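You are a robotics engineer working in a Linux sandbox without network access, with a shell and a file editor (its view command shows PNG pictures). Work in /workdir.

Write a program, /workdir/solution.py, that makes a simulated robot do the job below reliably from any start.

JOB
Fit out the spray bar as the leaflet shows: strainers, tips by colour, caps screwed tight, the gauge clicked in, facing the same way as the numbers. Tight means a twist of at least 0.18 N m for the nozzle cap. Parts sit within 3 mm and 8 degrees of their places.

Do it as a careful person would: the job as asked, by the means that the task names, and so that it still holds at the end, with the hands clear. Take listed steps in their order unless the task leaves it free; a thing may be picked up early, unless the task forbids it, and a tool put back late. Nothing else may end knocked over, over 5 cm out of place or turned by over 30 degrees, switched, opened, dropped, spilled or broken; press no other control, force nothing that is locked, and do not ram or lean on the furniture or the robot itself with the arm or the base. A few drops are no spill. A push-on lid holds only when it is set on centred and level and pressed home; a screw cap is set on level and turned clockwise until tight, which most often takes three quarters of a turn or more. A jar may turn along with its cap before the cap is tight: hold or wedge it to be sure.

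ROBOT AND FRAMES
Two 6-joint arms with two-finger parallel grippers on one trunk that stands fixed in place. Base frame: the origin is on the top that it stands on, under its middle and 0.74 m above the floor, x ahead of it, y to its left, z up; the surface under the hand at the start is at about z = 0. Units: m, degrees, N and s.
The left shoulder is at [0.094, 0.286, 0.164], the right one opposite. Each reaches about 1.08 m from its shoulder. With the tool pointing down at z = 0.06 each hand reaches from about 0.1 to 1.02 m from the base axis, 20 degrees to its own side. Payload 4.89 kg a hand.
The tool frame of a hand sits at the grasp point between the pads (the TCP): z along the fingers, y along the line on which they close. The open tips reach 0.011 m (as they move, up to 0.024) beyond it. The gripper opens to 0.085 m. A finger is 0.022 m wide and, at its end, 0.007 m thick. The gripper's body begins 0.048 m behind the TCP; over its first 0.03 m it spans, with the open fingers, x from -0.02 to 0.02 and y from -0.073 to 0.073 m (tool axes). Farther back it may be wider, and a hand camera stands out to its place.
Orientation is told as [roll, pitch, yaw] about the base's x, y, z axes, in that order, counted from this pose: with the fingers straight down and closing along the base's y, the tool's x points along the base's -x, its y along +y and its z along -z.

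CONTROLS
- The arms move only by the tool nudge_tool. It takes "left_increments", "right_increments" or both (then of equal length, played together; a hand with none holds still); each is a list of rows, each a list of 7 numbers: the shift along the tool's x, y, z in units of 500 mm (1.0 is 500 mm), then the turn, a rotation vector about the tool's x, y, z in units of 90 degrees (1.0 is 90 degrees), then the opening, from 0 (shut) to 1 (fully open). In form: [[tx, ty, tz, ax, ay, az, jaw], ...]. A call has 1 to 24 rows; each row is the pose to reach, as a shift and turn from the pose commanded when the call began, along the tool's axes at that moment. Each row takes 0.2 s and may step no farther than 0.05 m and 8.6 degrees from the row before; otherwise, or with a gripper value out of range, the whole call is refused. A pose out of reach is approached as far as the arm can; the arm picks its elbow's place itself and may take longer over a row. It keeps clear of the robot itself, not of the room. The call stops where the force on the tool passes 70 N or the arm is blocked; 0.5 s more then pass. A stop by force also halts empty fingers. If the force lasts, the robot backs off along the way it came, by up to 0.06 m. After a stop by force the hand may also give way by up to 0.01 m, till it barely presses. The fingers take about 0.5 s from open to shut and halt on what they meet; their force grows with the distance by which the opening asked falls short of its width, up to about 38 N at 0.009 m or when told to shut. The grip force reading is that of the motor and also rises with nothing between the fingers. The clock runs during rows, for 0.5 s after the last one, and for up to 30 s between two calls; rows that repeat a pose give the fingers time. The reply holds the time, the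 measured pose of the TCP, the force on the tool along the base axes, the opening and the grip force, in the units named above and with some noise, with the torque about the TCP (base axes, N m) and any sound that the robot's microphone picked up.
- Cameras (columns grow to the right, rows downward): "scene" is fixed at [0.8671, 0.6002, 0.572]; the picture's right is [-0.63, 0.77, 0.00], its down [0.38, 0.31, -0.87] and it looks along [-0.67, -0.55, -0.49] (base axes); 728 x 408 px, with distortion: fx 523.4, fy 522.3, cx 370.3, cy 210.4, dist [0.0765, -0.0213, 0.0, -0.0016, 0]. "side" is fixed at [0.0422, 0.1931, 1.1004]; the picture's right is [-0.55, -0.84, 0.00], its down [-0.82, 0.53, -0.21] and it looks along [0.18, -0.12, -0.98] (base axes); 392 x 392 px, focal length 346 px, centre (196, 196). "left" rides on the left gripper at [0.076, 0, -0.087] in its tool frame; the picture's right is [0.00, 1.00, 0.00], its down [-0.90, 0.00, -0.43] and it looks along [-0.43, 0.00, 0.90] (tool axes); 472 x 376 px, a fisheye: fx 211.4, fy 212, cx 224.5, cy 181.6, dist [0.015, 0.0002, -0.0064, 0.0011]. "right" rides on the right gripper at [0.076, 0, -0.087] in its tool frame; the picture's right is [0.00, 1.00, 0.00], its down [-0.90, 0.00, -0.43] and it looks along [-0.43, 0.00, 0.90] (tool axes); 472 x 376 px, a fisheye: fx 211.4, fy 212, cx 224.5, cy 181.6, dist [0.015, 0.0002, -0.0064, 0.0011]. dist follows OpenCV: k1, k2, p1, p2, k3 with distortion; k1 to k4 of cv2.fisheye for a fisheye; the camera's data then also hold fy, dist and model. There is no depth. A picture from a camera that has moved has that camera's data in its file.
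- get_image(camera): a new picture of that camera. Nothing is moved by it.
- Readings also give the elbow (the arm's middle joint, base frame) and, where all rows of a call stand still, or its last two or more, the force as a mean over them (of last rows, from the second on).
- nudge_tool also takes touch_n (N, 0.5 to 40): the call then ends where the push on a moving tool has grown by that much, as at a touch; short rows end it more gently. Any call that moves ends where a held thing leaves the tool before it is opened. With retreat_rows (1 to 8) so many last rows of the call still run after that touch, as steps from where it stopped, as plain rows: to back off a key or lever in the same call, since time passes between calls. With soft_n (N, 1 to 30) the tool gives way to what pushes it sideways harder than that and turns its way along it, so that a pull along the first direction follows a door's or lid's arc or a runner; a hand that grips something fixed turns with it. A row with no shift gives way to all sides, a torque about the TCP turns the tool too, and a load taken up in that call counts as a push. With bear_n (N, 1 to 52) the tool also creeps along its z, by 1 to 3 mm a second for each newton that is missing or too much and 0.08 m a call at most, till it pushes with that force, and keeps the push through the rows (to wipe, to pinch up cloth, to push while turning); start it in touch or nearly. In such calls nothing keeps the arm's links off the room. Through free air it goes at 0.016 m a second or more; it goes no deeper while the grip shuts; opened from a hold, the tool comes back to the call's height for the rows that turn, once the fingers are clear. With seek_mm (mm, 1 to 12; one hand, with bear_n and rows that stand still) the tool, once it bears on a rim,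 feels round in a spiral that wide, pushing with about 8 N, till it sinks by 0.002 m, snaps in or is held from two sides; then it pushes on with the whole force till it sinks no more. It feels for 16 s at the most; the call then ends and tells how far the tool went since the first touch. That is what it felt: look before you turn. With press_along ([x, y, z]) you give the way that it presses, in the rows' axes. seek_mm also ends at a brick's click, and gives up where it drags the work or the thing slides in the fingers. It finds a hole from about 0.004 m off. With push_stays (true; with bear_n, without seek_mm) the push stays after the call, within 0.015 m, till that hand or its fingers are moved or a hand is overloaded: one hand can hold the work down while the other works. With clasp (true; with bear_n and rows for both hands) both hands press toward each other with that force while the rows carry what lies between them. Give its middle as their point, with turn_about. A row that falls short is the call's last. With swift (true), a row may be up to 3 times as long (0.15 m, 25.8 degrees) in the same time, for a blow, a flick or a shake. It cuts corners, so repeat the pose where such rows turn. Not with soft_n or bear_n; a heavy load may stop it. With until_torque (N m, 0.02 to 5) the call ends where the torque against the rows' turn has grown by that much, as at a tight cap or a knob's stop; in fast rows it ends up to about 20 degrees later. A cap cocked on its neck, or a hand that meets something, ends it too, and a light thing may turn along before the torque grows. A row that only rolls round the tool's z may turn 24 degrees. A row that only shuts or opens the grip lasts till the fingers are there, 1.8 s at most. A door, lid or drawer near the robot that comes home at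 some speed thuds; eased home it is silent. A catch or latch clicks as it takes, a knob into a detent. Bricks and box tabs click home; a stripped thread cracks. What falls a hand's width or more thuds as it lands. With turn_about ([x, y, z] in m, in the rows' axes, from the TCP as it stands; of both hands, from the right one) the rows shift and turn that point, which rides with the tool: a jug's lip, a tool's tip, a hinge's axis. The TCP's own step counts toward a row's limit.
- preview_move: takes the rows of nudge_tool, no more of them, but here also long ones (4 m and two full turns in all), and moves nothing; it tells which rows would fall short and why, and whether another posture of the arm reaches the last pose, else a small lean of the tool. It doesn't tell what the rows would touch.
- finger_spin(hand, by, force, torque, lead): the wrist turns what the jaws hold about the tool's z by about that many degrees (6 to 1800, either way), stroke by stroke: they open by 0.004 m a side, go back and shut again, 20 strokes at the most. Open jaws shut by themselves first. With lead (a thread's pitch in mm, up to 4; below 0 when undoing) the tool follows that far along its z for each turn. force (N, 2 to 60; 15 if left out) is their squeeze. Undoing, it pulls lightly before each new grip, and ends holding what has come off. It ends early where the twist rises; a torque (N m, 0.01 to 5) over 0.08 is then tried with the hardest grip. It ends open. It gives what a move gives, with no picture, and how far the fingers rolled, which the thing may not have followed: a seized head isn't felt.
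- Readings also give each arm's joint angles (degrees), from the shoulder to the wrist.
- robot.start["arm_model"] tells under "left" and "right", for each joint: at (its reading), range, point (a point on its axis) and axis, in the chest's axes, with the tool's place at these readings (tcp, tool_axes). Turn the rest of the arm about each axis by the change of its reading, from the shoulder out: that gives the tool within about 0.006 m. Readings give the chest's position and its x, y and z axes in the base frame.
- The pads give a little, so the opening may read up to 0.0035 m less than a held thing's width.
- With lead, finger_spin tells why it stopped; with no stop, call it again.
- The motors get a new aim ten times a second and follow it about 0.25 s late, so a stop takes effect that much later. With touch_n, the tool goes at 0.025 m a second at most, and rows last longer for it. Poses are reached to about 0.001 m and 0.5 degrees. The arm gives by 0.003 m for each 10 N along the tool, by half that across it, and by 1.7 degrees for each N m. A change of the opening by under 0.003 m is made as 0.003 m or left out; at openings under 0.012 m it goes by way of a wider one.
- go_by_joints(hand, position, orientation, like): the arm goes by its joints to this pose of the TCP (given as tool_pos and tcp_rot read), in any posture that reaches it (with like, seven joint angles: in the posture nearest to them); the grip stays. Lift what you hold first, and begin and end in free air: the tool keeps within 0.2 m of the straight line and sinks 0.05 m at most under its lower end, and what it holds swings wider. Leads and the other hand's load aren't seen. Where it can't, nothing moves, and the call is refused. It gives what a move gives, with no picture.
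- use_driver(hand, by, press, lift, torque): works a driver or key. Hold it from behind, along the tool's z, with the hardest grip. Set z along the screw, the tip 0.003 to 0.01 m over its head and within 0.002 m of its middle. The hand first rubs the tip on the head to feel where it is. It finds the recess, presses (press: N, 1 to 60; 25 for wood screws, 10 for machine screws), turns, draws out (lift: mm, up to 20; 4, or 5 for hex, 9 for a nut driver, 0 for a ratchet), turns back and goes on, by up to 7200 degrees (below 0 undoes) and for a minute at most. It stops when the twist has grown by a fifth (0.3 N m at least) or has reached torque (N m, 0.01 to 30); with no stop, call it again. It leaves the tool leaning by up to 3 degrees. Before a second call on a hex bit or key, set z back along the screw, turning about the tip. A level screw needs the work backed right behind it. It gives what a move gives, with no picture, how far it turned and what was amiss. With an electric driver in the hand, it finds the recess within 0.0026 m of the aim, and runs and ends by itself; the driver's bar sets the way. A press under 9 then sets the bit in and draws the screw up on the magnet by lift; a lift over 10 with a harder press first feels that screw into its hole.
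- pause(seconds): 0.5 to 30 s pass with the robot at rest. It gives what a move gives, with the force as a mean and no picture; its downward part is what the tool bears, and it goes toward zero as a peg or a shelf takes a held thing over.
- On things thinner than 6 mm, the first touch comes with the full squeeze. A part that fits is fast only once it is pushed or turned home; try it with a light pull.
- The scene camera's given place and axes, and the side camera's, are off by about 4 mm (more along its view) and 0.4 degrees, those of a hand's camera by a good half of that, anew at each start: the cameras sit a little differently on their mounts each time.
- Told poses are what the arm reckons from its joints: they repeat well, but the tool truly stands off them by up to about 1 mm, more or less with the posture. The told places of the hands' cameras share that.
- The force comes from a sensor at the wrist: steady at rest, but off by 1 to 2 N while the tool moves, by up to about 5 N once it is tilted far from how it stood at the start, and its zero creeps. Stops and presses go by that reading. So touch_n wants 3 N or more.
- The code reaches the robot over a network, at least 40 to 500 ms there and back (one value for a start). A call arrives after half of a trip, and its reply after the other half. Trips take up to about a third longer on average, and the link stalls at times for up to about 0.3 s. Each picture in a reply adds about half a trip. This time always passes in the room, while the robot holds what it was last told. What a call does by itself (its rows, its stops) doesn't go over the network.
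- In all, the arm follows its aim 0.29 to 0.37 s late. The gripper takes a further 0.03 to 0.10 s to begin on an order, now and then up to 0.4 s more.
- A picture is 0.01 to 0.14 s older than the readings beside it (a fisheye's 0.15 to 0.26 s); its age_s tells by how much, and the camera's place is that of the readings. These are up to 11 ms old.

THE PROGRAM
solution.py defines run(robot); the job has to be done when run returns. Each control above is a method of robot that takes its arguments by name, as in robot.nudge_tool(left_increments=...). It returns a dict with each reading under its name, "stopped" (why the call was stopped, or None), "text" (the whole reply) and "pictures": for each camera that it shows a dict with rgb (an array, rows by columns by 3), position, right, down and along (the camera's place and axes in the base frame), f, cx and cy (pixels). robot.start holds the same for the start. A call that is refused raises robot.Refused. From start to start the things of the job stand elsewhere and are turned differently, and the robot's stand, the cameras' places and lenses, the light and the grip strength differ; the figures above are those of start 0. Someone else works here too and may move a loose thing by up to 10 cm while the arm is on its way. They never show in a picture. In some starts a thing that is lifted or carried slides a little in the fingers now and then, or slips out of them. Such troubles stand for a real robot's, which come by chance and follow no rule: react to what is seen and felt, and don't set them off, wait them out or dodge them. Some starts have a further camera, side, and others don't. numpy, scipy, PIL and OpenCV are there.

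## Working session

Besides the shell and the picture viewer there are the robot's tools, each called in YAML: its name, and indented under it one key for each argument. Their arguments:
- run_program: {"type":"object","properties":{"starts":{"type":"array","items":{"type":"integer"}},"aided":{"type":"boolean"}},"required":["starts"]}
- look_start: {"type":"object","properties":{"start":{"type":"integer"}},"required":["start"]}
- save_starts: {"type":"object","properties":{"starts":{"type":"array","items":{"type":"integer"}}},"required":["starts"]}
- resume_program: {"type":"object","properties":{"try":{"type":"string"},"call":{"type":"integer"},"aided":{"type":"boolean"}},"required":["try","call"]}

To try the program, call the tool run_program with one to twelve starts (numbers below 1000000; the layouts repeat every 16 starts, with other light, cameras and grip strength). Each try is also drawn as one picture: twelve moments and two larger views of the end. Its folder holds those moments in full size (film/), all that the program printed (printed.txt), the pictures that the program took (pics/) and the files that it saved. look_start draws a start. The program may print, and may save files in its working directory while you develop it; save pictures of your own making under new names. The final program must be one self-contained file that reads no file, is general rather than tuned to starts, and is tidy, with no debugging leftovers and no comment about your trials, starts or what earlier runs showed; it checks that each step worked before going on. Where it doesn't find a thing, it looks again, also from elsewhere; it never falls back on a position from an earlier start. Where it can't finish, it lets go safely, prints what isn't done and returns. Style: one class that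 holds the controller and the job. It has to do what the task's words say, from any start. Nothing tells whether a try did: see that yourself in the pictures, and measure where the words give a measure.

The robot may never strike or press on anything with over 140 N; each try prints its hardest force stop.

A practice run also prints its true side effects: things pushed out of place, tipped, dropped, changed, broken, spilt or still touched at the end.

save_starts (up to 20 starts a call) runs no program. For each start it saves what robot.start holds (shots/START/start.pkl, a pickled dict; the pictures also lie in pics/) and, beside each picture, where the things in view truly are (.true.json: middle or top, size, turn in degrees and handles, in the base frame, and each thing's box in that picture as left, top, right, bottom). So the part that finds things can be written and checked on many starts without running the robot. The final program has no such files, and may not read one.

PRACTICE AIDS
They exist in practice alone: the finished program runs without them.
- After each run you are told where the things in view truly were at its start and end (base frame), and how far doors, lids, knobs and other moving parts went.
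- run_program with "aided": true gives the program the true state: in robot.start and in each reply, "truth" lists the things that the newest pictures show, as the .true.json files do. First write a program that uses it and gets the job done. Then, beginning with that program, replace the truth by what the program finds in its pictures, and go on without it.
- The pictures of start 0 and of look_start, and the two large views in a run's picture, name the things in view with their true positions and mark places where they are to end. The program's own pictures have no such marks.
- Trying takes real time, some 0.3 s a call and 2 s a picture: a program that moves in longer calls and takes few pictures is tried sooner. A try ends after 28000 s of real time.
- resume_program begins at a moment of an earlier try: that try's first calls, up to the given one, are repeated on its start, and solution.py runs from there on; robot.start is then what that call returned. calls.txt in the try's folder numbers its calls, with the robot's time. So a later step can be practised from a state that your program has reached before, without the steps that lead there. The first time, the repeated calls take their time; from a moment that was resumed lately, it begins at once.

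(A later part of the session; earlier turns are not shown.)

```bash
cd /workdir && cat src/d_cam.py
```

```text
# ---------------------------------------------------------------- pictures

def project(shot, points):
    """Pixels (column, row) of points in a fisheye picture."""
    local = (points - shot.eye) @ shot.axes
    radius = norm(local[..., :2]) + 1e-12
    theta = np.arctan2(radius, local[..., 2])
    bent = theta * np.polyval(shot.lens.bend, np.minimum(theta, 1.3) ** 2)
    return local[..., :2] * (bent / radius)[..., None] * shot.lens.focal + shot.lens.centre


def make_lens(picture):
    """A fisheye's figures, with the line of sight of each pixel in the camera's axes."""
    rows, columns = picture["rgb"].shape[:2]
    lens = Record(focal=np.array([picture["f"], picture["fy"]]), centre=np.array([picture["cx"], picture["cy"]]),
                  bend=[*picture["dist"][::-1], 1.0])
    flat = (np.moveaxis(np.mgrid[:rows, :columns][::-1], 0, -1) - lens.centre) / lens.focal
    bent = theta = norm(flat) + 1e-12
    for _ in range(5):
        theta = bent / np.polyval(lens.bend, np.minimum(theta, 1.3) ** 2)
    lens.sight = np.dstack([flat * (np.sin(theta) / bent)[..., None], np.cos(theta)])
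    lens.outside = bent > 1.09
    return lens


def solid_distance(shot, planes):
    """For each pixel, the distance to a convex body; infinite where its line of sight misses."""
    rate = shot.sight @ planes[:, :3].T.astype(np.float32)
    cut = -(planes[:, :3] @ shot.eye + planes[:, 3]).astype(np.float32) / np.where(rate == 0, 1e-9, rate)
    enter, leave = np.where(rate < 0, cut, 0).max(-1), np.where(rate >= 0, cut, np.inf).min(-1)
    return np.where(enter < leave, enter, np.inf)


def sphere_distance(shot, spheres):
    """For each pixel, about the distance to the nearest of these spheres; infinite where it sees none."""
    canvas = np.full(shot.sight.shape[:2], np.inf, np.float32)
    offsets = spheres[:, :3] - shot.eye
    for k in np.argsort(-norm(offsets)):
        far, radius = norm(offsets[k]), spheres[k, 3]
        if radius < 0.95 * far and angle(offsets[k], shot.axes[:, 2]) < 65 + np.degrees(np.arcsin(radius / far)):
            rim = CIRCLE * np.tan(np.arcsin(radius / far)) + UP
            corners = project(shot, shot.eye + rim @ frame(offsets[k]).T)
            cv2.fillPoly(canvas, [corners.round().astype(np.int32)], float(far))
    return canvas


def silhouette(shot, part, margin):
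    """The pixels that a part covers, with a margin round it."""
    canvas = np.zeros(shot.sight.shape[:2], np.uint8)
    for piece in [*sum(part.kind.paints.values(), []), *part.kind.plain]:
        cv2.fillConvexPoly(canvas, cv2.convexHull(project(shot, placed(piece, part)).round().astype(np.int32)), 1)
    return distance_transform_edt(canvas == 0) <= margin / norm(part.place - shot.eye) * shot.lens.focal[0]


def ramp(value, none, full):
    return np.clip((value - none) / (full - none), 0, 1)


def sharpen(value, none, full):
    """0 where the value is under none and 1 where it is over full, with each edge half way up its step."""
    disc = cv2.getStructuringElement(cv2.MORPH_ELLIPSE, (5, 5))
    high, low = cv2.dilate(value, disc), np.minimum(cv2.erode(value, disc), none)
    return ramp(high, none, full) * ramp((value - low) / (np.maximum(high, full) - low), 0.15, 0.85)


def split_layers(rgb, table_colour):
    """How surely (0 to 1) each pixel shows each paint or the bare table, and the log of its brightness."""
    r, g, b = np.moveaxis(cv2.GaussianBlur(rgb.astype(np.float32), (0, 0), 0.5) / table_colour, 2, 0)

    def lead(strong, weak):
        return (strong - weak) / (strong + weak + 0.08)

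    light, cool = (r + g + b) / 3, lead(b, r)
    warm, grey = np.maximum(lead(np.minimum(r, g), b), 0), ramp(np.abs(cool - 0.06), 0.26, 0.16)
    return {"blue": sharpen(np.maximum(np.minimum(cool, 2.5 * lead(b, g)), 0.08), 0.2, 0.32),
            "red": sharpen(np.maximum(lead(r, g) - warm, 0), 0.07, 0.16),
            "green": sharpen(np.maximum(np.minimum(lead(g, r), 2.5 * lead(g, b)), 0), 0.07, 0.14),
            "yellow": sharpen(warm, 0.12, 0.24), "brass": sharpen(warm, 0.07, 0.15),
            "dark": sharpen(0.6 - light + 2 * np.clip(cool, 0, 0.11), 0.15, 0.28) * grey,
            "steel": sharpen(np.maximum(cool, 0.3 * np.maximum(light - 1.06, 0)), 0.03, 0.06) * grey,
            "bare": ramp(np.abs(cool), 0.06, 0.02), "log": np.log(light + 0.06)}


def sample(shot, layer, points):
    """Values of a layer at points in space; NaN outside the picture."""
    pixels = project(shot, points)
    return map_coordinates(layer, [pixels[..., 1], pixels[..., 0]], order=1, cval=np.nan)


def visible(shot, layer, hidden):
    """One of the picture's layers, with NaN where it is hidden."""
    return np.where(hidden, np.nan, shot.layers[layer])


def contrast(shot, layer, high, low, gain):
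    """Mean evidence, from -1 to 1, that the layer is higher at the points high than at the points low."""
    step = gain * np.nan_to_num(sample(shot, layer, high) - sample(shot, layer, low))
    return np.mean(step / (1 + np.abs(step)), -1)


def climb(score, start, steps):
    """The parameters near start with the highest score, and that score; steps are their scales."""
    steps = np.asarray(steps, float)
    simplex = np.vstack([np.zeros(len(steps)), np.eye(len(steps))])
    best = minimize(lambda u: -score(start + u * steps), simplex[0], method="Nelder-Mead",
                    options={"initial_simplex": simplex, "xatol": 0.02, "fatol": 1e-5})
    return start + best.x * steps, -best.fun


def outline_distance(shot, pieces, pixels):
    """Distance in pixels to the outline of some convex pieces; negative inside."""
    nearest = np.inf
    for piece in pieces:
        corners = project(shot, piece)
        side = corners[-len(CIRCLE):].mean(0) - corners[:len(CIRCLE)].mean(0)
        a, b = unit(side + 1e-9)
        normals = CIRCLE[:, :2] @ [[a, b], [-b, a]]
        nearest = np.minimum(nearest, (pixels @ normals.T - (corners @ normals.T).max(0)).max(1))
    return nearest


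def gather(shots, kind, place, loose, margin=0.006, most=2000):
    """The pixels round a part in each picture, with what they show of its paints.

    A part that is held or mounted isn't hidden by the bar, and only its first paint can be trusted.
    """
    patches, paints = [], list(kind.paints)[:None if loose else 1]
    for shot in shots:
        far = norm(place - shot.eye)
        shown = ~shot.hand & (shot.sight @ unit(place - shot.eye).astype(np.float32) > np.cos((kind.reach + margin) / far))
        for paint in paints:
            limit = np.inf if paint in ("dark", "steel") else far  # these look like the fixtures and the robot
            clear = shown & (shot.depth >= limit) if loose else shown
            rows, columns = np.argwhere(clear)[::1 + clear.sum() // most].T
            if len(rows):
                patches.append(Record(shot=shot, paint=paint, pixels=np.stack([columns, rows], 1).astype(float),
                                      values=shot.layers[paint][rows, columns]))
    return patches


def render(patches, part, swell=0.0):
    """What the patches would show of a part, and what they do show.

    Plain pieces may show the paint or not. Of the gauge's case only the top surely looks like steel.
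    """
    model, seen = [], []
    for patch in patches:
        def cover(pieces):
            return 0.5 - 0.5 * np.tanh(outline_distance(patch.shot, pieces, patch.pixels) - swell)

        plain = cover([placed(piece, part) for piece in part.kind.plain]) if part.kind.plain else 0.0
        pieces = [placed(piece, part) for piece in part.kind.paints[patch.paint]]
        if patch.paint == "steel":
            must, may = cover([pieces[0][pieces[0][:, 2] > pieces[0][:, 2].max() - 0.008]]), plain
        elif part.kind is GAUGE:
            may = cover(pieces)
            must = may * (1 - plain)
        else:
            must = cover(pieces)
            may = np.maximum(must, plain)
        model.append(np.clip(patch.values, must, may))
        seen.append(patch.values)
    return np.concatenate(model), np.concatenate(seen)


def agreement(patches, part):
    """How well (0 to 1) a part in this pose accounts for the paint in the patches."""
    model, seen = render(patches, part) if patches else np.zeros((2, 1))
    return 2 * model @ seen / (model @ model + seen @ seen + 8)


def fit_pose(patches, guess, shifts, turns=(), pivot=np.zeros(3), swell=0.2):
    """The pose near guess that explains the patches best, with its match (0 to 1) and its misfit.

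    shifts and turns are the ways in which the part may differ from the guess, each as long as its
    standard deviation; the turns are about the pivot, a point of the part. swell is the number of
    pixels by which blur may have fattened the outline.
    """
    if sum(len(patch.pixels) for patch in patches) < 30:
        return Record(kind=guess.kind, place=guess.place, axes=guess.axes, match=0.0, misfit=np.inf)
    shifts, turns = np.reshape(shifts, (-1, 3)), np.reshape(turns, (-1, 3))

    def pose(u):
        axes = turn_by(u[1 + len(shifts):] @ turns) @ guess.axes
        place = guess.place + u[1:1 + len(shifts)] @ shifts + (guess.axes - axes) @ pivot
        return Record(kind=guess.kind, place=place, axes=axes)

    def errors(u):
        return np.concatenate([np.subtract(*render(patches, pose(u), swell * u[0])), u])

    best = least_squares(errors, np.zeros(1 + len(shifts) + len(turns)), method="lm", xtol=1e-3, ftol=1e-3, max_nfev=150)
    part = pose(best.x)
    part.match, part.misfit = agreement(patches, part), 2 * best.cost
    return part


def rest_guesses(kind, tilt, spot, sight):
    """Poses at rest whose painted pieces have their middle on this line of sight."""
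    for heading in range(0, 360 if tilt % 180 else 1 if kind.round else 180, 30):
        axes = rest_axes(kind, tilt, heading)
        rise = stand_height(kind, axes) + kind.levels.mean() + axes[2] @ kind.middle - spot[2]
        yield Record(kind=kind, place=spot + sight * rise / sight[2] - axes @ kind.middle, axes=axes)


def free_turns(kind, axes, tilt=3.0):
    """The turns of a part at rest: freely about the vertical, where that shows, and a little aslant."""
    return [X * tilt, Y * tilt] + ([] if kind.round and abs(axes[2, 2]) > 0.98 else [UP * 30])
```

```bash
cd /workdir && cat src/e_find.py
```

```text
# ---------------------------------------------------------------- finding things

def level_grid(low, high, cell, height):
    xs, ys = np.arange(low[0], high[0], cell), np.arange(low[1], high[1], cell)
    return np.stack(np.meshgrid(xs, ys, [height], indexing="ij"), -1)[:, :, 0]


def read_grid(grid, values, points):
    """Values of a map at the cells under these points."""
    cells = (points[..., :2] - grid[0, 0, :2]) / (grid[1, 0, 0] - grid[0, 0, 0])
    return map_coordinates(values, [cells[..., 0], cells[..., 1]], order=1, mode="nearest")


def top_views(shots, layer, grid, loose=True):
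    """A layer of each picture as it falls on a level grid; NaN where that isn't seen."""
    return np.array([sample(shot, visible(shot, layer, shot.hand | (loose & np.isfinite(shot.depth))), grid)
                     for shot in shots])


def find_spots(shots, paint, radius, height, count, low=TABLE_LOW, high=TABLE_HIGH):
    """The points at this height that look most like the middle of a lone patch of a paint."""
    cell = 0.003
    grid = level_grid(low, high, cell, height)
    total, weight = 0.0, 0.0
    for view in top_views(shots, paint, grid):
        known = np.isfinite(view).astype(float)
        (core, cover), (wide, _) = [
            (blurred[..., 0] / (blurred[..., 1] + 1e-6), blurred[..., 1])
            for blurred in (cv2.GaussianBlur(np.dstack([np.nan_to_num(view), known]), (0, 0), scale * radius / cell)
                            for scale in (0.5, 1.4))]
        total, weight = total + cover * (core - 1.2 * wide), weight + cover
    score = total / (weight + 0.5)
    peaks = (score == maximum_filter(score, 7)) & (score > 0.03)
    return grid[peaks][np.argsort(-score[peaks])[:count]]


def locate(shots, kind, spot, tilts):
    """The pose of a part that rests near a spot with one of these tilts."""
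    sight = np.mean([unit(shot.eye - spot) / norm(shot.eye - spot) ** 2 for shot in shots], 0)
    patches = gather(shots, kind, spot, True, margin=0.024 if kind is GAUGE else 0.008, most=900)
    fits = []
    for tilt in tilts:
        for guess in sorted(rest_guesses(kind, tilt, spot, sight), key=lambda guess: -agreement(patches, guess))[:3]:
            part = fit_pose(patches, guess, np.eye(3) * 0.01, free_turns(kind, guess.axes, 1.0))
            foot = part.place[2] - stand_height(kind, part.axes)
            part.misfit += min(foot / 0.0015, 0) ** 2 + np.clip(foot / 0.004, 0, 3.5) ** 2
            part.tilt = tilt
            fits.append(part)
    best = min(fits, key=lambda fit: fit.misfit)
    patches = gather(shots, kind, best.place, True, margin=0.004)
    part = fit_pose(patches, best, np.eye(3) * 0.003, free_turns(kind, best.axes, 2.0))
    if abs(angle(part.axes[:, 2], UP) - best.tilt) < 5:
        heading = part.axes[:, 2 if best.tilt % 180 else 0]
        axes = rest_axes(kind, best.tilt, np.degrees(np.arctan2(heading[1], heading[0])))
        foot = min(part.place[2] - stand_height(kind, axes) - kind.levels, key=abs)
        if foot < 0.003:
            guess = Record(kind=kind, place=part.place - sight * foot / sight[2], axes=axes)
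            part = fit_pose(patches, guess, np.diag([0.003, 0.003, 0.0002]), free_turns(kind, axes, 0.0)[2:])
    part.match = agreement(gather(shots, kind, part.place, True, margin=0.003 if kind is GAUGE else 0.012), part)
    return part


def brightness(shots, part, rings):
    """Log brightness at points of a part's face whose normal is its z, in the pictures that see that face."""
    facing = [shot for shot in shots if angle(shot.eye - part.place, part.axes[:, 2]) < 72]
    values = [sample(shot, visible(shot, "log", shot.hand), placed(rings, part)) for shot in facing]
    return [value for value in values if np.isfinite(value).all()]


def face_dial(shots, gauge):
    """Turn the gauge's pose so that its x leaves the dial, which is told from the back by its dark hub."""
    rings = np.array([CIRCLE * radius + UP * 11 for radius in (0.7, 1.5, 2.5, 3.5, 6, 8)]) * MM
    evidence = 0.0
    for side in (1, -1):
        face = Record(place=placed(UP * 0.015, gauge), axes=frame(gauge.axes[:, 0] * side))
        for values in brightness(shots, face, rings):
            evidence += side * (min(np.median(values[4:]) - values[:4].min(), 0.36) - 0.18)
    if evidence < 0:
        gauge.axes = gauge.axes @ turn(UP, 180)
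    gauge.sure = evidence != 0


def find_clutter(shots, part, margin):
    """What lies round a part: the distances on a grid to the low things, and to the taller blue ones."""
    shots = [Record(**{**vars(shot), "hand": shot.hand | silhouette(shot, part, margin)}) for shot in shots]
    maps = []
    for height in (0.013, 0.022):
        grid = level_grid(part.place - 0.11, part.place + 0.11, 0.002, height)
        if maps:
            taken = top_views(shots, "blue", grid)
        else:
            taken = 1 - top_views(shots, "bare", grid) * (1 - top_views(shots, "dark", grid))
        taken = binary_opening(np.fmin.reduce(taken) > 0.5, np.ones((3, 3)))
        taken[0, 0] = True
        maps.append((grid, distance_transform_edt(~taken) * 0.002 - 0.001))
    return maps


def clutter_gaps(clutter, spheres):
    return np.min([np.hypot(np.maximum(read_grid(grid, distances, spheres), 0), np.maximum(spheres[..., 2] - grid[0, 0, 2], 0))
                   for grid, distances in clutter], 0) - spheres[..., 3]


def find_held(shots, hold):
    """Where a held part truly sits in the tool frame. What shows in one picture alone is background."""
    shot = shots[0]
    layers = {paint: np.min([other.layers[paint] for other in shots], 0) for paint in hold.kind.paints}
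    view = Record(lens=shot.lens, eye=(shot.eye - shot.tool.place) @ shot.tool.axes, axes=CAMERA_AXES,
                  sight=shot.sight @ shot.tool.axes, hand=shot.fingers, layers=layers)
    patches = gather([view], hold.kind, hold.place, False, margin=0.008)
    twist = [hold.axes[:, 0] * 4] if hold.kind is GAUGE else []
    firm, slid = [fit_pose(patches, hold, np.diag([shift, 0.0003, shift]), [Y * lean, *twist], UP * hold.height, swell=1.0)
                  for shift, lean in ((0.0003, 1), (0.003, 6))]
    return Record(**{**vars(hold), **vars(slid if slid.misfit < firm.misfit - 8 else firm)})


def find_upright(shots, kind, place, rise):
    """A part that stands upright on the bar near this place; rise is how unsure its height is."""
    guess = Record(kind=kind, place=place, axes=np.eye(3))
    for margin in (0.009, 0.004):
        patches = gather(shots, kind, guess.place, False, margin)
        guess.place = np.append(guess.place[:2], place[2])
        guess = fit_pose(patches, guess, np.diag([0.004, 0.004, rise]))
    return guess


def find_leaflet(shots):
    """The leaflet, by the patch of table that it covers."""
    grid = level_grid(TABLE_LOW, TABLE_HIGH, 0.004, 0.0)
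    bare = np.nan_to_num(np.fmax.reduce(top_views(shots, "bare", grid)), nan=0.5)
    edge = [((0, y, 0), X) for y in np.linspace(-0.2, 0.2, 21)]
    edge += [((x, -0.21 * side, 0), Y * side) for x in np.linspace(0.012, 0.08, 6) for side in (1, -1)]
    points, inward = np.array(edge).swapaxes(0, 1)

    def score(poses):
        poses = np.reshape(poses, (-1, 3))
        axes, places = turn(UP, poses[:, 2]).swapaxes(1, 2), (poses * [1, 1, 0])[:, None]
        return sum(sign * read_grid(grid, bare, places + (points + inward * depth) @ axes).mean(1)
                   for sign, depth in ((1, -0.006), (-0.5, 0.006), (-0.5, 0.06)))

    poses = np.array(list(product(np.arange(0.3, 0.66, 0.008), np.arange(-0.36, 0.36, 0.02), range(-45, 46, 3))))
    (x, y, yaw), match = climb(lambda pose: score(pose)[0], poses[score(poses).argmax()], (0.004, 0.01, 2))
    return Record(place=np.array([x, y, 0]), axes=turn(UP, yaw), match=match)


def find_bar(shots):
    """The bar, by its brass socket and the steel top with four necks that runs from it."""
    top, beside = [np.array([(x * side, y, 0.057) for y in np.linspace(0.02, 0.29, 28) for side in (1, -1)])
                   for x in (0.013, 0.024)]
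    rims, holes = [np.vstack([CIRCLE * radius + (0, y, NECK_TOP) for y in NECK_PLACES]) for radius in (0.0091, 0.005)]
    bars = []
    for spot in find_spots(shots, "brass", 0.011, NECK_TOP - 0.006, 4):
        guess = Record(kind=SOCKET, place=spot * [1, 1, 0] + UP * NECK_TOP, axes=np.eye(3))
        socket = fit_pose(gather(shots, SOCKET, guess.place, True), guess, np.diag([0.005, 0.005, 0.001]))
        place, yaws = socket.place * [1, 1, 0], np.arange(0, 360, 0.25)
        turns = turn(UP, yaws).swapaxes(1, 2)
        steel, necks = [np.mean([contrast(shot, visible(shot, layer, shot.hand), place + high @ turns, place + low @ turns, 3)
                                 for shot in shots], 0) for layer, high, low in (("steel", top, beside), ("log", rims, holes))]
        best = (steel + 2 * necks).argmax()
        bars.append(Record(place=place, axes=turns[best].T, match=steel[best] * socket.match))
    return max(bars, key=lambda bar: bar.match, default=Record(match=0.0))


def find_rim(shots, guess):
    """The middle of an empty neck's bright rim near guess, and how clearly it shows."""
    logs = [(shot, visible(shot, "log", shot.hand)) for shot in shots]

    def score(places):
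        places = places[..., None, :]
        return np.mean([contrast(shot, log, places + CIRCLE * 0.0091, places + CIRCLE * beside, 4)
                        for shot, log in logs for beside in (0.0068, 0.0068, 0.0111)], 0)

    places = guess + level_grid((-0.007, -0.007), (0.0071, 0.0071), 0.0007, 0.0).reshape(-1, 3)
    return climb(lambda place: score(place) - 0.01 * ((place[2] - guess[2]) / MM) ** 2,
                 places[score(places).argmax()], [0.0005] * 3)


def camera_offset(shot, tool, opening):
    """How far the camera stands off its given place, in the tool frame, going by the pads' outline."""
    tip, half = fingertip(opening) - 0.0011, opening / 2
    runs = [((0.0105, half + 0.0015, tip), (0.0105, half + 0.0055, tip), (0.7, 0, 0.7), 8),
            ((0.0085, half, tip), (-0.0095, half, tip), (0.3, -0.9, 0.3), 8),
            ((-0.0115, half, tip - 0.004), (-0.0115, half, tip - 0.03), (-0.2, -1, -0.2), 8),
            ((0.0105, half + 0.007, tip - 0.002), (0.0105, half + 0.007, tip - 0.007), (0.2, 1, 0.2), 6)]
    edge = np.vstack([np.linspace(a, b, count) * [1, side, 1] for a, b, _, count in runs for side in (1, -1)])
    out = np.vstack([[unit(way) * [1, side, 1]] * count for _, _, way, count in runs for side in (1, -1)])
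    light, offset = np.exp(shot.layers["log"]), np.zeros(3)
    for reach in (0.004, 0.002, 0.001):
        offset, match = climb(lambda shift: contrast(shot, light, placed(edge - shift + out * reach, tool),
                                                     placed(edge - shift - out * reach, tool), 1.5), offset, [reach / 2] * 3)
    return offset, match
```

```bash
cd /workdir && sed -n 1,290p src/f_job.py
```

```text
# ---------------------------------------------------------------- the controller and the job

class SprayBarFitter:
    """Drives the robot and keeps track of the table. A step that fails raises RuntimeError and is tried anew."""

    def __init__(self, robot):
        self.robot, self.readings = robot, robot.start
        chest = np.array(robot.start["chest position"])
        self.arms = {hand: read_arm(robot.start["arm_model"][hand], chest) for hand in HANDS}
        self.jaws = dict.fromkeys(HANDS, FULL_OPENING)
        self.held = dict.fromkeys(HANDS)
        self.eyes = dict.fromkeys(HANDS, CAMERA_EYE)
        self.lenses = {}
        self.floor = LEAFLET[:, 2].max() + 0.015  # how low the hands may travel
        self.fixtures, self.seats, self.loose, self.overview = [], [], [], []
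        self.phantoms = []                        # parts that were listed, but not there on a closer look
        self.course, self.shunned = None, []      # the tool's axes as last asked for, and those that led to setbacks
        self.holds = {kind.name: list_holds(kind) for kind in KINDS}
        self.steps = [(kind, neck) for kinds in ([STRAINER] * 4, [TIPS[colour] for colour in TIP_COLOURS], [CAP] * 4)
                      for neck, kind in enumerate(kinds)] + [(GAUGE, 4)]

    # ------------------------------------------------------------ moving

    def tool(self, hand):
        turned = Rotation.from_euler("xyz", self.readings[hand + "_tcp_rot"], degrees=True).as_matrix()
        return Record(place=np.array(self.readings[hand + "_tool_pos"]), axes=turned @ DOWN)

    def joints(self, hand):
        return np.delete(self.readings[hand + "_joint angles"], 2)[None]

    def opening(self, hand):
        return self.readings[hand + "_opening"]

    def call(self, hand, control, /, **arguments):
        """Use a control that moves a hand; tells why it stopped early, if it did."""
        self.readings = getattr(self.robot, control)(**arguments)
        hold = self.held[hand]
        if hold and self.opening(hand) < hold.width - 0.0045:
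            self.held[hand] = None
            raise RuntimeError(f"the {hold.kind.name} slipped out of the fingers")
        return self.readings["stopped"]

    def nudge(self, hand, shifts, turns, **options):
        """One call, with its rows as shifts and rotation vectors along the tool's axes."""
        jaws = np.full((len(shifts), 1), self.jaws[hand] / FULL_OPENING)
        rows = np.hstack([np.divide(shifts, 0.5), np.divide(turns, 90), jaws])
        return self.call(hand, "nudge_tool", **{hand + "_increments": rows.tolist()}, **options)

    def follow(self, hand, places, axes, touch=None):
        """Take the tool through these poses; tells whether it was stopped by a touch of that force."""
        while len(places):
            tool = self.tool(hand)
            turns = rotation_vector(tool.axes.T @ axes[:24])
            count = np.cumprod(norm(turns) < 120).sum()
            if self.nudge(hand, (places[:count] - tool.place) @ tool.axes, turns[:count], **({"touch_n": touch} if touch else {})):
                if touch:
                    return True
                raise RuntimeError(self.readings["stopped"])
            tool = self.tool(hand)
            if norm(tool.place - places[count - 1]) > 0.008 or norm(rotation_vector(tool.axes.T @ axes[count - 1])) > 1.5:
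                raise RuntimeError(f"the {hand} hand fell short of its aim")
            places, axes = places[count:], axes[count:]
        return False

    def slide(self, hand, place, axes=None, step=0.02, touch=None):
        """Go straight to a nearby pose, and come to rest there."""
        tool = self.tool(hand)
        turned = np.zeros(3) if axes is None else rotation_vector(axes @ tool.axes.T)
        count = int(max(norm(place - tool.place) / step, norm(turned) / 5)) + 1
        shares = np.minimum(np.arange(1, count + (1 if touch else 3)) / count, 1)[:, None]
        return self.follow(hand, tool.place + shares * (place - tool.place), turn_by(shares * turned) @ tool.axes, touch)

    def grip(self, hand, opening):
        self.jaws[hand] = min(opening, FULL_OPENING)
        self.nudge(hand, np.zeros((2, 3)), np.zeros((2, 3)))

    def travel(self, hand, place, axes):
        """Go to a pose by the shortest way that is clear of the robot and of the things on the table."""
        arm, tool = self.arms[hand], self.tool(hand)
        self.course = axes

        def exits(start, turned):
            away = unit(UP - turned[:, 2])
            joints = inverse(arm, start + np.array([0 * UP, 0.04 * UP, 0.1 * away, 0.2 * away]), [turned] * 4)
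            return joints[joint_room(arm, joints) > -4.5]

        starts, ends = exits(tool.place, tool.axes), exits(place, axes)
        if not len(starts) or not len(ends):
            raise RuntimeError("a pose is out of reach")
        middle = (starts[-1] + ends[-1]) / 2
        ready = np.hstack([middle[:1], self.parked(hand)[0, 1:5], middle[5:]])
        detours = [[middle + way * size] for way in np.vstack([np.eye(6), -np.eye(6)]) for size in (10, 30)]
        for middles in ([[], [ready]], detours):
            routes = [np.array([starts[0], start, *between, end, ends[0]])
                      for start, between, end in product(starts, middles, ends)]
            for route in sorted(routes, key=lambda corners: norm(np.diff(corners, axis=0) * JOINT_WEIGHTS).sum()):
                path = pace(arm, route)
                room = self.room(hand, np.linspace(path[:-1], path[1:], 3, axis=1).reshape(-1, 6))
                if room.min() > min(0, room[0], room[-1]) - 0.002:
                    self.follow(hand, *forward(arm, np.vstack([path[1:], path[-1:], path[-1:]]))[:2])
                    return
        raise RuntimeError(f"the {hand} hand finds no clear way")

    def parked(self, hand):
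        return inverse(self.arms[hand], (0.42, np.sign(self.arms[hand].base[1]) * 0.5, 0.35), DOWN)

    def park(self, hand):
        if np.abs(self.joints(hand) - self.parked(hand)).max() > 2:
            places, axes, _ = forward(self.arms[hand], self.parked(hand))
            self.travel(hand, places[0], axes[0])

    # ------------------------------------------------------------ what is in the way

    def obstacles(self, but=None):
        """Spheres that cover the loose parts, the necks and what is mounted on them."""
        loose = [carried(part.kind.spheres, part.place, part.axes) for part in self.loose if part is not but]
        return np.vstack([POST[:1], *loose, *[seat.spheres for seat in self.seats if seat is not but]])

    def thing_gaps(self, spheres, but=None):
        fixed = [depth_outside(fixture, spheres[..., :3]) - spheres[..., 3] for fixture in self.fixtures]
        return np.min([gaps(spheres, self.obstacles(but)), *fixed], 0)

    def shape(self, hand):
        """Spheres that cover a hand and what it holds, in the tool frame."""
        hold, spheres = self.held[hand], hand_spheres(self.opening(hand))
        return np.vstack([spheres, carried(hold.kind.spheres, hold.place, hold.axes)]) if hold else spheres

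    def arm_body(self, hand, joints):
        return np.concatenate(arm_spheres(self.arms[hand], joints, hand_spheres(self.opening(hand))), 1)[0]

    def robot_room(self, hand, joints, shape, other_body):
        """What is left of the margins that the robot keeps to itself, and the spheres that move."""
        tool, forearm, column = arm_spheres(self.arms[hand], joints, shape)
        moving = np.concatenate([tool, forearm], 1)
        room = np.min([gaps(tool, column).min(1) - 0.025, gaps(moving, POST).min(1) - 0.025,
                       gaps(moving, other_body).min(1) - 0.03, joint_room(self.arms[hand], joints) * MM], 0)
        return room, moving

    def room(self, hand, joints):
        """What is left of all the margins for travelling, in each of these postures."""
        other_body = self.arm_body(OTHER[hand], self.joints(OTHER[hand]))
        room, moving = self.robot_room(hand, joints, self.shape(hand), other_body)
        return np.nan_to_num(np.min([room, self.thing_gaps(moving).min(1) - 0.012,
                                     (moving[..., 2] - moving[..., 3]).min(1) - self.floor], 0), nan=-1)

    # ------------------------------------------------------------ planning

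    def rate(self, hand, pose, holds, but=None, clutter=(), like=None):
        """For each hold, the cheapest pose of the tool that has the part in this pose; like is a turn to keep near."""
        spins = pose.axes @ turn(UP, np.arange(0, 360, 15 if pose.kind.round else 360))
        axes = spins @ np.array([hold.axes.T for hold in holds])[:, None]
        places = pose.place - np.einsum("hsij,hj->hsi", axes, [hold.place for hold in holds])
        tilts = angle(axes[..., 2], -UP)
        owners, spun = np.nonzero((tilts < STEEPEST) & (np.abs(axes[..., 2, 1]) < 0.75))
        places, axes, tilts = places[owners, spun], axes[owners, spun], tilts[owners, spun]
        shapes = np.array([working_shape(hold.width) for hold in holds])[owners]
        spheres = carried(shapes, places, axes)
        joints = [inverse(self.arms[hand], places + way_out(axes) * rise, axes) for rise in (0, APPROACH)]
        limits = np.minimum(*[joint_room(self.arms[hand], postures) for postures in joints])
        table, things = (spheres[..., 2] - spheres[..., 3]).min(1), self.thing_gaps(spheres, but).min(1)
        costs = (tilts / 40) ** 2 + 2 * axes[:, 2, 1] ** 2 + ramp(limits, 25, 0) + ramp(table, 0.004, 0.001) + 4 * ramp(things, 0.01, 0) ** 2
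        if clutter:
            costs += 8 * ramp(clutter_gaps(clutter, spheres).min(1), 0.004, -0.004) ** 2
        if like is not None:
            costs += 1.5 * ramp(np.einsum("nij,ij->n", axes, like), 3, 2.5)
        for shunned in self.shunned:
            costs += 1.5 * ramp(np.einsum("nij,ij->n", axes, shunned), 2, 3)
        eyes = places + axes @ (CAMERA_EYE - UP * APPROACH)
        costs += 2 * ramp(self.thing_gaps(beads(pose.place, eyes, 9, 0.015)[:, 2:], but).min(1), 0, -0.015)
        open_ones = np.flatnonzero((limits > 0) & (table > 0.001) & (things > 0))
        idle, best = self.arm_body(OTHER[hand], self.parked(OTHER[hand])), {}
        for batch in np.array_split(open_ones[np.argsort(costs[open_ones])], len(open_ones) // 150 + 1):
            batch = [k for k in batch if owners[k] not in best or costs[k] < best[owners[k]].cost]
            rooms = [self.robot_room(hand, postures[batch], shapes[batch], idle) for postures in joints] if batch else []
            spare = np.min([np.minimum(room, self.thing_gaps(moving[:, shapes.shape[1]:]).min(1) - 0.012) for room, moving in rooms], 0) if batch else []
            for k, room in zip(batch, spare):
                cost = costs[k] + 3 * ramp(room, 0.02, 0) ** 2
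                if room > 0 and (owners[k] not in best or cost < best[owners[k]].cost):
                    best[owners[k]] = Record(place=places[k], axes=axes[k], cost=cost, hold=holds[owners[k]])
        return list(best.values())

    def seated(self, kind, seat):
        """The pose that a part is to have on its seat."""
        return Record(kind=kind, place=seat.place + UP * kind.seat, axes=seat.axes, seat=seat)

    def free_spots(self):
        """Points of the table with much room round them, where both picking and setting down are easy."""
        grid = level_grid((0.1, -0.42), (0.5, 0.42), 0.005, 0.013)
        free = np.fmax.reduce(top_views(self.overview, "bare", grid) * (1 - top_views(self.overview, "dark", grid))) > 0.5
        free &= gaps(np.dstack([grid, np.zeros(free.shape)]), self.obstacles()) > 0
        room = distance_transform_edt(np.pad(free, 1))[1:-1, 1:-1] * 0.005
        room *= np.min([norm(grid[..., :2] - arm.base[:2]) for arm in self.arms.values()], 0) > 0.26
        spots = []
        while room.max() > 0.03 and len(spots) < 4:
            spots.append(grid.reshape(-1, 3)[room.argmax()])
            room *= norm(grid - spots[-1]) > 0.1
        return [spot * [1, 1, 0] for spot in spots]

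    def stages(self, kind):
        """Poses in which a part may be set down for a new grip, the best first."""
        for tilt, spot in product(kind.stages, self.free_spots()):
            for heading in (90, 270, 180, 0)[:4 if tilt else 1]:
                axes = rest_axes(kind, tilt, heading)
                yield Record(kind=kind, place=spot + UP * stand_height(kind, axes), axes=axes, seat=None)

    def plan(self, part, seat, clutter, last=None):
        """How to take a part and where to put it: on its seat or, if no hold serves for both, down again."""
        holds, picks = self.holds[part.kind.name], {}
        for goal in chain([self.seated(part.kind, seat)], self.stages(part.kind)):
            plans = []
            for hand in sorted(HANDS, key=lambda name: norm(self.arms[name].base - part.place)):
                key = hand, goal.seat is None
                if key not in picks:
                    like = last.pick.axes if last and last.hand == hand else None
                    picks[key] = self.rate(hand, part, [hold for hold in holds if hold.mounts or not goal.seat], part, clutter, like)
                puts = self.rate(hand, goal, [pick.hold for pick in picks[key]], goal.seat or part) if picks[key] else []
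                for put in puts:
                    pick = next(pick for pick in picks[key] if pick.hold is put.hold)
                    cost = pick.cost + put.cost + put.hold.cost + (2 if last and last.hand != hand else 0)
                    plans.append(Record(hand=hand, pick=pick, put=put, goal=goal, cost=cost))
                if plans and min(plan.cost for plan in plans) < 6:
                    break
            if plans:
                return min(plans, key=lambda plan: plan.cost)
        raise RuntimeError(f"no grip reaches the {part.kind.name}")

    # ------------------------------------------------------------ seeing

    def photograph(self, hand):
        """A picture of a hand's camera, with how the robot stood."""
        picture = self.robot.get_image(camera=hand)["pictures"][hand]
        if hand not in self.lenses:
            self.lenses[hand] = make_lens(picture)
        arm = arm_spheres(self.arms[hand], self.joints(hand), hand_spheres(self.opening(hand)))[1:]
        body = np.vstack([POST + [0, 0, 0, 0.02], arm[0][0], arm[1][0], self.arm_body(OTHER[hand], self.joints(OTHER[hand]))])
        return Record(side=hand, rgb=picture["rgb"], tool=self.tool(hand), opening=self.opening(hand), body=body, hold=self.held[hand])

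    def develop(self, photo):
        """Add a picture's lines of sight, its colour layers, and what is known to hide things in it."""
        lens, tool = self.lenses[photo.side], photo.tool
        shot = Record(**vars(photo), lens=lens, eye=placed(self.eyes[photo.side], tool), axes=tool.axes @ CAMERA_AXES)
        shot.sight = (lens.sight @ shot.axes.T).astype(np.float32)
        fingers = [solid_distance(shot, solid(placed(piece, tool))) for piece in gripper_pieces(photo.opening)]
        shot.hand = shot.fingers = lens.outside | np.isfinite(fingers).any(0)
        if photo.hold:
            load = Record(kind=photo.hold.kind, place=placed(photo.hold.place, tool), axes=tool.axes @ photo.hold.axes)
            shot.hand = shot.fingers | silhouette(shot, load, 0.003)
        spheres = np.vstack([photo.body, *[seat.spheres + [0, 0, 0, 0.003] for seat in self.seats]])
        shot.depth = np.min([sphere_distance(shot, spheres), *[solid_distance(shot, fixture) for fixture in self.fixtures]], 0)
        ground = shot.eye[:2] - shot.sight[..., :2] * (shot.eye[2] / np.minimum(shot.sight[..., 2:], -MM))
        table = ((ground > TABLE_LOW) & (ground < TABLE_HIGH)).all(-1) & ~shot.hand & np.isinf(shot.depth)
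        shot.layers = split_layers(photo.rgb, np.median(photo.rgb[table if table.any() else ~shot.hand], 0).astype(np.float32))
        return shot

    def inspect(self, hand, pose, target):
        """Two pictures of a target from either side, with the tool turned as it is in this pose and a little off it."""
        offsets = np.array(list(product((-15, 15), range(-80, 81, 20), (-50, -80), (10, 35, 70)))) * MM
        places = placed(offsets[:, :3], pose) + offsets[:, 3:] * UP
        eyes = places + pose.axes @ self.eyes[hand]
        hidden = self.thing_gaps(beads(target, eyes, 9, 0.005)[:, 2:]).min(1) < 0
        fingers = carried(self.shape(hand), places, pose.axes)
        covered = ramp(gaps(beads(target, eyes, 16, 0.0)[:, :10], fingers).min(1), 0.012, 0)
        costs = norm(eyes - target) / 0.04 + (offsets[:, 1] / 0.06) ** 2 + (offsets[:, 0] > 0)
        costs += 3 * hidden + 4 * covered + 4 * ramp(angle(eyes - target, UP), 48, 75)
        costs[self.room(hand, inverse(self.arms[hand], places, [pose.axes] * len(places))) < 0] = np.inf
        pairs = costs + costs[:, None] + np.maximum(24 - angle(eyes - target, eyes[:, None] - target), 0) / 2
        if np.isinf(pairs.min()):
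            raise RuntimeError(f"the {hand} hand has no room to look")
        shots = []
        for place in sorted(places[list(np.unravel_index(pairs.argmin(), pairs.shape))], key=lambda p: norm(p - self.tool(hand).place)):
            self.travel(hand, place, pose.axes)
            shots.append(self.develop(self.photograph(hand)))
        return shots

    def sweep(self, viewpoints):
        """Pictures of the whole table."""
        photos = []
        for hand in HANDS[::-1]:
            self.park(OTHER[hand])
            self.jaws[hand] = FULL_OPENING
            for x, y, pitch in viewpoints:
                self.travel(hand, np.array([x, y * np.sign(self.arms[hand].base[1]), 0.34]), turn(Y, pitch) @ DOWN)
                photos.append(self.photograph(hand))
        return photos

    def find_fixtures(self):
        """Calibrate the cameras on the pads, and find the leaflet and the bar."""
        for hand in HANDS:
```

```bash
cd /workdir && sed -n 290,545p src/f_job.py
```

```text
        for hand in HANDS:
            place = self.tool(hand).place
            self.slide(hand, place + UP * max(0.35 - place[2], 0))
        photos = []
        for viewpoints in VIEWPOINTS:
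            photos += self.sweep(viewpoints)
            for hand in HANDS:
                fits = [camera_offset(self.develop(photo), photo.tool, photo.opening) for photo in photos if photo.side == hand]
                offsets, matches = map(np.array, zip(*fits))
                self.eyes[hand] = self.eyes[hand] + offsets[matches > 0.85 * matches.max()].mean(0)
            shots = [self.develop(photo) for photo in photos]
            leaflet, bar = find_leaflet(shots), find_bar(shots)
            if leaflet.match > 0.25 and bar.match > 0.2:
                break
        else:
            raise RuntimeError("the spray bar or its leaflet isn't found")
        self.fixtures = [solid(placed(LEAFLET * [1.1, 1.05, 1.05] - X * 0.008, leaflet))] + [solid(placed(b, bar)) for b in BAR_BOXES]
        for along in (*NECK_PLACES, 0):
            place = placed(np.array([0, along, NECK_TOP]), bar)
            self.seats.append(Record(place=place, axes=bar.axes @ turn(UP, 180), top=None, spheres=np.array([[*(place - UP * 0.008), 0.0135]])))
        self.floor = 0.035
        self.take_stock(photos)

    def take_stock(self, photos):
        """List the loose parts that are still needed."""
        self.overview, self.loose = [self.develop(photo) for photo in photos], []
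        for kind in KINDS[::-1]:
            count = sum(wanted is kind for wanted, _ in self.steps)
            spots = find_spots(self.overview, kind.paint, kind.radius, 0.016, count + 3) if count else []
            found = [locate(self.overview, kind, spot, kind.rests[:1 if kind.round else 2])
                     for spot in spots if not self.claimed(spot, self.loose)]
            for part in found:
                part.match -= 0.2 * self.claimed(placed(kind.middle, part), self.phantoms)
            self.loose += sorted(found, key=lambda part: -part.match)[:count]

    @staticmethod
    def claimed(spot, parts):
        """How many of these parts lie at a spot."""
        return sum(norm((placed(part.kind.middle, part) - spot)[:2]) < 0.015 for part in parts)

    def find_again(self, shots, part):
        """Set a part's pose right from close pictures; it may have been moved. Tells how far it was off."""
        kind, middle = part.kind, placed(part.kind.middle, part)
        others = [other for other in self.loose if other is not part and other.kind is kind]
        spots = find_spots(shots, kind.paint, kind.radius, max(middle[2], 0.012), 5, middle - 0.13, middle + 0.13)
        for spot in sorted([middle, *spots], key=lambda spot: (spot is middle, norm(spot - middle))):
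            seen = locate(shots, kind, spot, kind.rests)
            if seen.match > SURE and not self.claimed(placed(kind.middle, seen), others):
                off = norm(seen.place - part.place)
                part.place, part.axes = seen.place, seen.axes
                if kind is GAUGE:
                    face_dial(shots, part)
                return off
        self.loose = [other for other in self.loose if other is not part]
        self.phantoms.append(part)
        raise RuntimeError(f"the {kind.name} isn't where it was seen")

    def find_seat(self, shots, seat):
        """The middle of the top of a neck or of the socket, going by what is uppermost on it."""
        if seat.top:
            seen = find_upright(shots, seat.top.mounted, seat.place + UP * seat.top.seat, 0.0007)
            place, clear = seen.place - UP * seat.top.seat, seen.match > SURE
        elif seat is self.seats[4]:
            seen = find_upright(shots, SOCKET, seat.place, 0.0007)
            place, clear = seen.place, seen.match > SURE
        else:
            place, match = find_rim(shots, seat.place)
            clear = match > 0.1
        if not clear or norm(place - seat.place) > 0.008:
            raise RuntimeError("the place on the bar doesn't look as it should")
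        if not seat.top:
            seat.place = np.append(place[:2], NECK_TOP)
        return np.append(place[:2], NECK_TOP)

    # ------------------------------------------------------------ handling

    def fetch(self, part, seat):
        """Look closely at a part and lift it; returns the plan that it was taken for."""
        plan = self.plan(part, seat, find_clutter(self.overview, part, 0.006))
        for _ in range(4):
            last = plan
            self.park(OTHER[plan.hand])
            self.jaws[plan.hand] = plan.pick.hold.width + 2 * PLAY
            shots = self.inspect(plan.hand, plan.pick, part.place)
            off = self.find_again(shots, part)
            plan = self.plan(part, seat, find_clutter(shots, part, 0.002), last)
            if off < 0.025 and plan.hand == last.hand and norm(rotation_vector(plan.pick.axes.T @ last.pick.axes)) < 35:
                break
        else:
            raise RuntimeError(f"the {part.kind.name} isn't seen clearly")
        self.close_on(plan.hand, plan.pick)
        self.loose = [other for other in self.loose if other is not part]
        self.held[plan.hand] = plan.pick.hold
        self.slide(plan.hand, plan.pick.place + UP * APPROACH, step=0.012)
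        return plan

    def close_on(self, hand, pick):
        """Bring the fingers round a part and shut them."""
        self.jaws[hand] = pick.hold.width + 2 * PLAY
        self.travel(hand, pick.place + way_out(pick.axes) * APPROACH, pick.axes)
        self.slide(hand, pick.place, pick.axes, step=0.003, touch=6)
        if norm(self.tool(hand).place - pick.place) > 0.0025:
            raise RuntimeError(f"the fingers met something on their way to the {pick.hold.kind.name}")
        self.grip(hand, 0)
        if not -0.0035 < self.opening(hand) - pick.hold.width < 0.0025:
            raise RuntimeError(f"the fingers missed the {pick.hold.kind.name}")

    def let_go(self, hand):
        """Open the fingers and draw them out of the way."""
        self.held[hand] = None
        self.grip(hand, self.opening(hand) + 2 * PLAY)
        tool = self.tool(hand)
        self.slide(hand, tool.place + way_out(tool.axes) * APPROACH, step=0.012)

    def aim(self, hand, goal, like):
        """The pose of the tool that has the held part at its goal."""
        puts = self.rate(hand, goal, [self.held[hand]], goal.seat, like=like)
        if not puts:
            raise RuntimeError(f"the {goal.kind.name} can't be put in place as it is held")
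        return puts[0]

    def lower(self, hand, goal, like):
        """Look at the held part and its goal, and lower it till it touches; returns how far above the goal it stopped."""
        kind, seat = goal.kind, goal.seat
        put = self.aim(hand, goal, like)
        rise = UP * (kind.entry - kind.seat if seat else 0.01)
        shots = self.inspect(hand, Record(place=put.place + rise, axes=put.axes), goal.place)
        self.held[hand] = find_held(shots, self.held[hand])
        if seat:
            share = 0.35 if kind is CAP else 1  # a tip has play, and its cap has to meet the neck
            goal.place = share * self.find_seat(shots, seat) + (1 - share) * seat.place + UP * kind.seat
        put = self.aim(hand, goal, put.axes)
        place = put.place + self.mischief(goal)
        self.travel(hand, place + rise + UP * 0.03, put.axes)
        self.slide(hand, place + rise + UP * 0.01, put.axes)
        self.slide(hand, place - UP * 0.002, put.axes, step=0.0012, touch=5)
        if seat and (kind is GAUGE or self.tool(hand).place[2] - place[2] > kind.home - kind.seat):
            self.feel_in(hand, kind)
        return self.tool(hand).place[2] - place[2]

    def mischief(self, goal):
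        return 0

    def feel_in(self, hand, kind):
        """Feel round for the hole under the held part, and push it in."""
        down = -self.tool(hand).axes[2]
        self.nudge(hand, np.zeros((2, 3)), np.zeros((2, 3)), bear_n=kind.push, seek_mm=kind.seek, press_along=down.tolist())

    def set_aside(self, hand, goal=None, like=None):
        """Set the held part down on a free spot of the table."""
        hold = self.held[hand]
        goal = goal or next((stage for stage in self.stages(hold.kind) if self.rate(hand, stage, [hold])), None)
        if not goal:
            raise RuntimeError(f"there is nowhere to set the {hold.kind.name} down")
        self.lower(hand, goal, like)
        self.let_go(hand)
        self.loose.insert(0, goal)

    def mount(self, hand, goal, like):
        """Put the held part on its seat, and see that it is there."""
        kind, seat = goal.kind, goal.seat
        short = self.lower(hand, goal, like)
        if not (self.holds_fast(hand) if kind is GAUGE else short < kind.home - kind.seat):
            raise RuntimeError(f"the {kind.name} doesn't go in")
        tool = self.tool(hand)
        self.let_go(hand)
        if kind is CAP:
            self.tighten(hand, goal)
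        elif kind is not GAUGE:
            self.check_seated(hand, tool, goal)
        seat.top = kind
        seat.spheres = np.vstack([seat.spheres, carried(kind.spheres, goal.place, goal.axes)])

    def check_seated(self, hand, pose, goal):
        """Look whether a part sits upright on its seat; returns where its middle is."""
        seen = find_upright(self.inspect(hand, pose, goal.place), goal.kind.mounted, goal.place, 0.003)
        if seen.match < SURE or norm(seen.place - goal.place) > 0.003:
            raise RuntimeError(f"the {goal.kind.name} isn't seated")
        return seen.place

    def holds_fast(self, hand):
        """Whether the gauge was heard to click in, or else withstands a light pull."""
        return "snap" in self.readings["text"] or self.slide(hand, self.tool(hand).place + UP * 0.005, step=0.0005, touch=5)

    def tighten(self, hand, goal):
        """Screw down a cap that is set on its neck."""
        holds = [hold for hold in self.holds[CAP.name] if hold.lean == 0 and hold.cost == 0]
        picks = self.rate(hand, goal, holds, goal.seat, like=self.tool(hand).axes)
        if not picks:
            raise RuntimeError("the cap is out of reach from above")
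        pick = picks[0]
        pick.place = pick.place + (self.check_seated(hand, pick, goal) - goal.place) * [1, 1, 0]
        self.close_on(hand, pick)
        for _ in range(3):
            if "torque asked" in (self.call(hand, "finger_spin", hand=hand, by=720, force=20, torque=CAP_TORQUE, lead=1.5) or ""):
                break
        else:
            raise RuntimeError("the cap doesn't get tight")
        self.jaws[hand] = self.opening(hand)
        self.let_go(hand)

    def back_off(self):
        """After a setback: set down what is held, and draw the hands up."""
        for hand in HANDS:
            if self.held[hand]:
                self.slide(hand, self.tool(hand).place + UP * APPROACH, step=0.005)
                self.set_aside(hand)
            elif self.tool(hand).place[2] < 0.13:
                self.let_go(hand)

    # ------------------------------------------------------------ the job

    def attempt(self, kind, seat, number):
        """Take a part one step on; tells whether it is now on its seat."""
        if not any(part.kind is kind for part in self.loose):
            self.take_stock(self.sweep(sum(VIEWPOINTS[:1 + min(number // 2, 1)], ())))
        part = next((part for part in self.loose if part.kind is kind), None)
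        if not part:
            raise RuntimeError(f"no {kind.name} is found")
        plan = self.fetch(part, seat)
        if plan.goal.seat:
            self.mount(plan.hand, plan.goal, plan.put.axes)
        else:
            self.set_aside(plan.hand, plan.goal, plan.put.axes)
        return plan.goal.seat is not None

    def fit(self, kind, seat):
        self.shunned = []
        for number in range(10):
            try:
                self.back_off() if number else None
                if self.attempt(kind, seat, number):
                    return
            except (RuntimeError, self.robot.Refused) as setback:
                self.setback(setback)
                self.shunned.append(self.course)
        raise RuntimeError(f"the {kind.name} could not be fitted")

    def setback(self, why):
        print("Trying again:", why)

    def run(self):
        try:
            self.find_fixtures()
            while self.steps:
                kind, neck = self.steps[0]
                self.fit(kind, self.seats[neck])
                self.steps.pop(0)
        except (RuntimeError, self.robot.Refused) as failure:
            print(f"Stopped: {failure}. Not done:", ", ".join(f"{kind.name} {neck + 1}" for kind, neck in self.steps))
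        for hand in HANDS:
            self.park(hand)


def run(robot):
    SprayBarFitter(robot).run()
```

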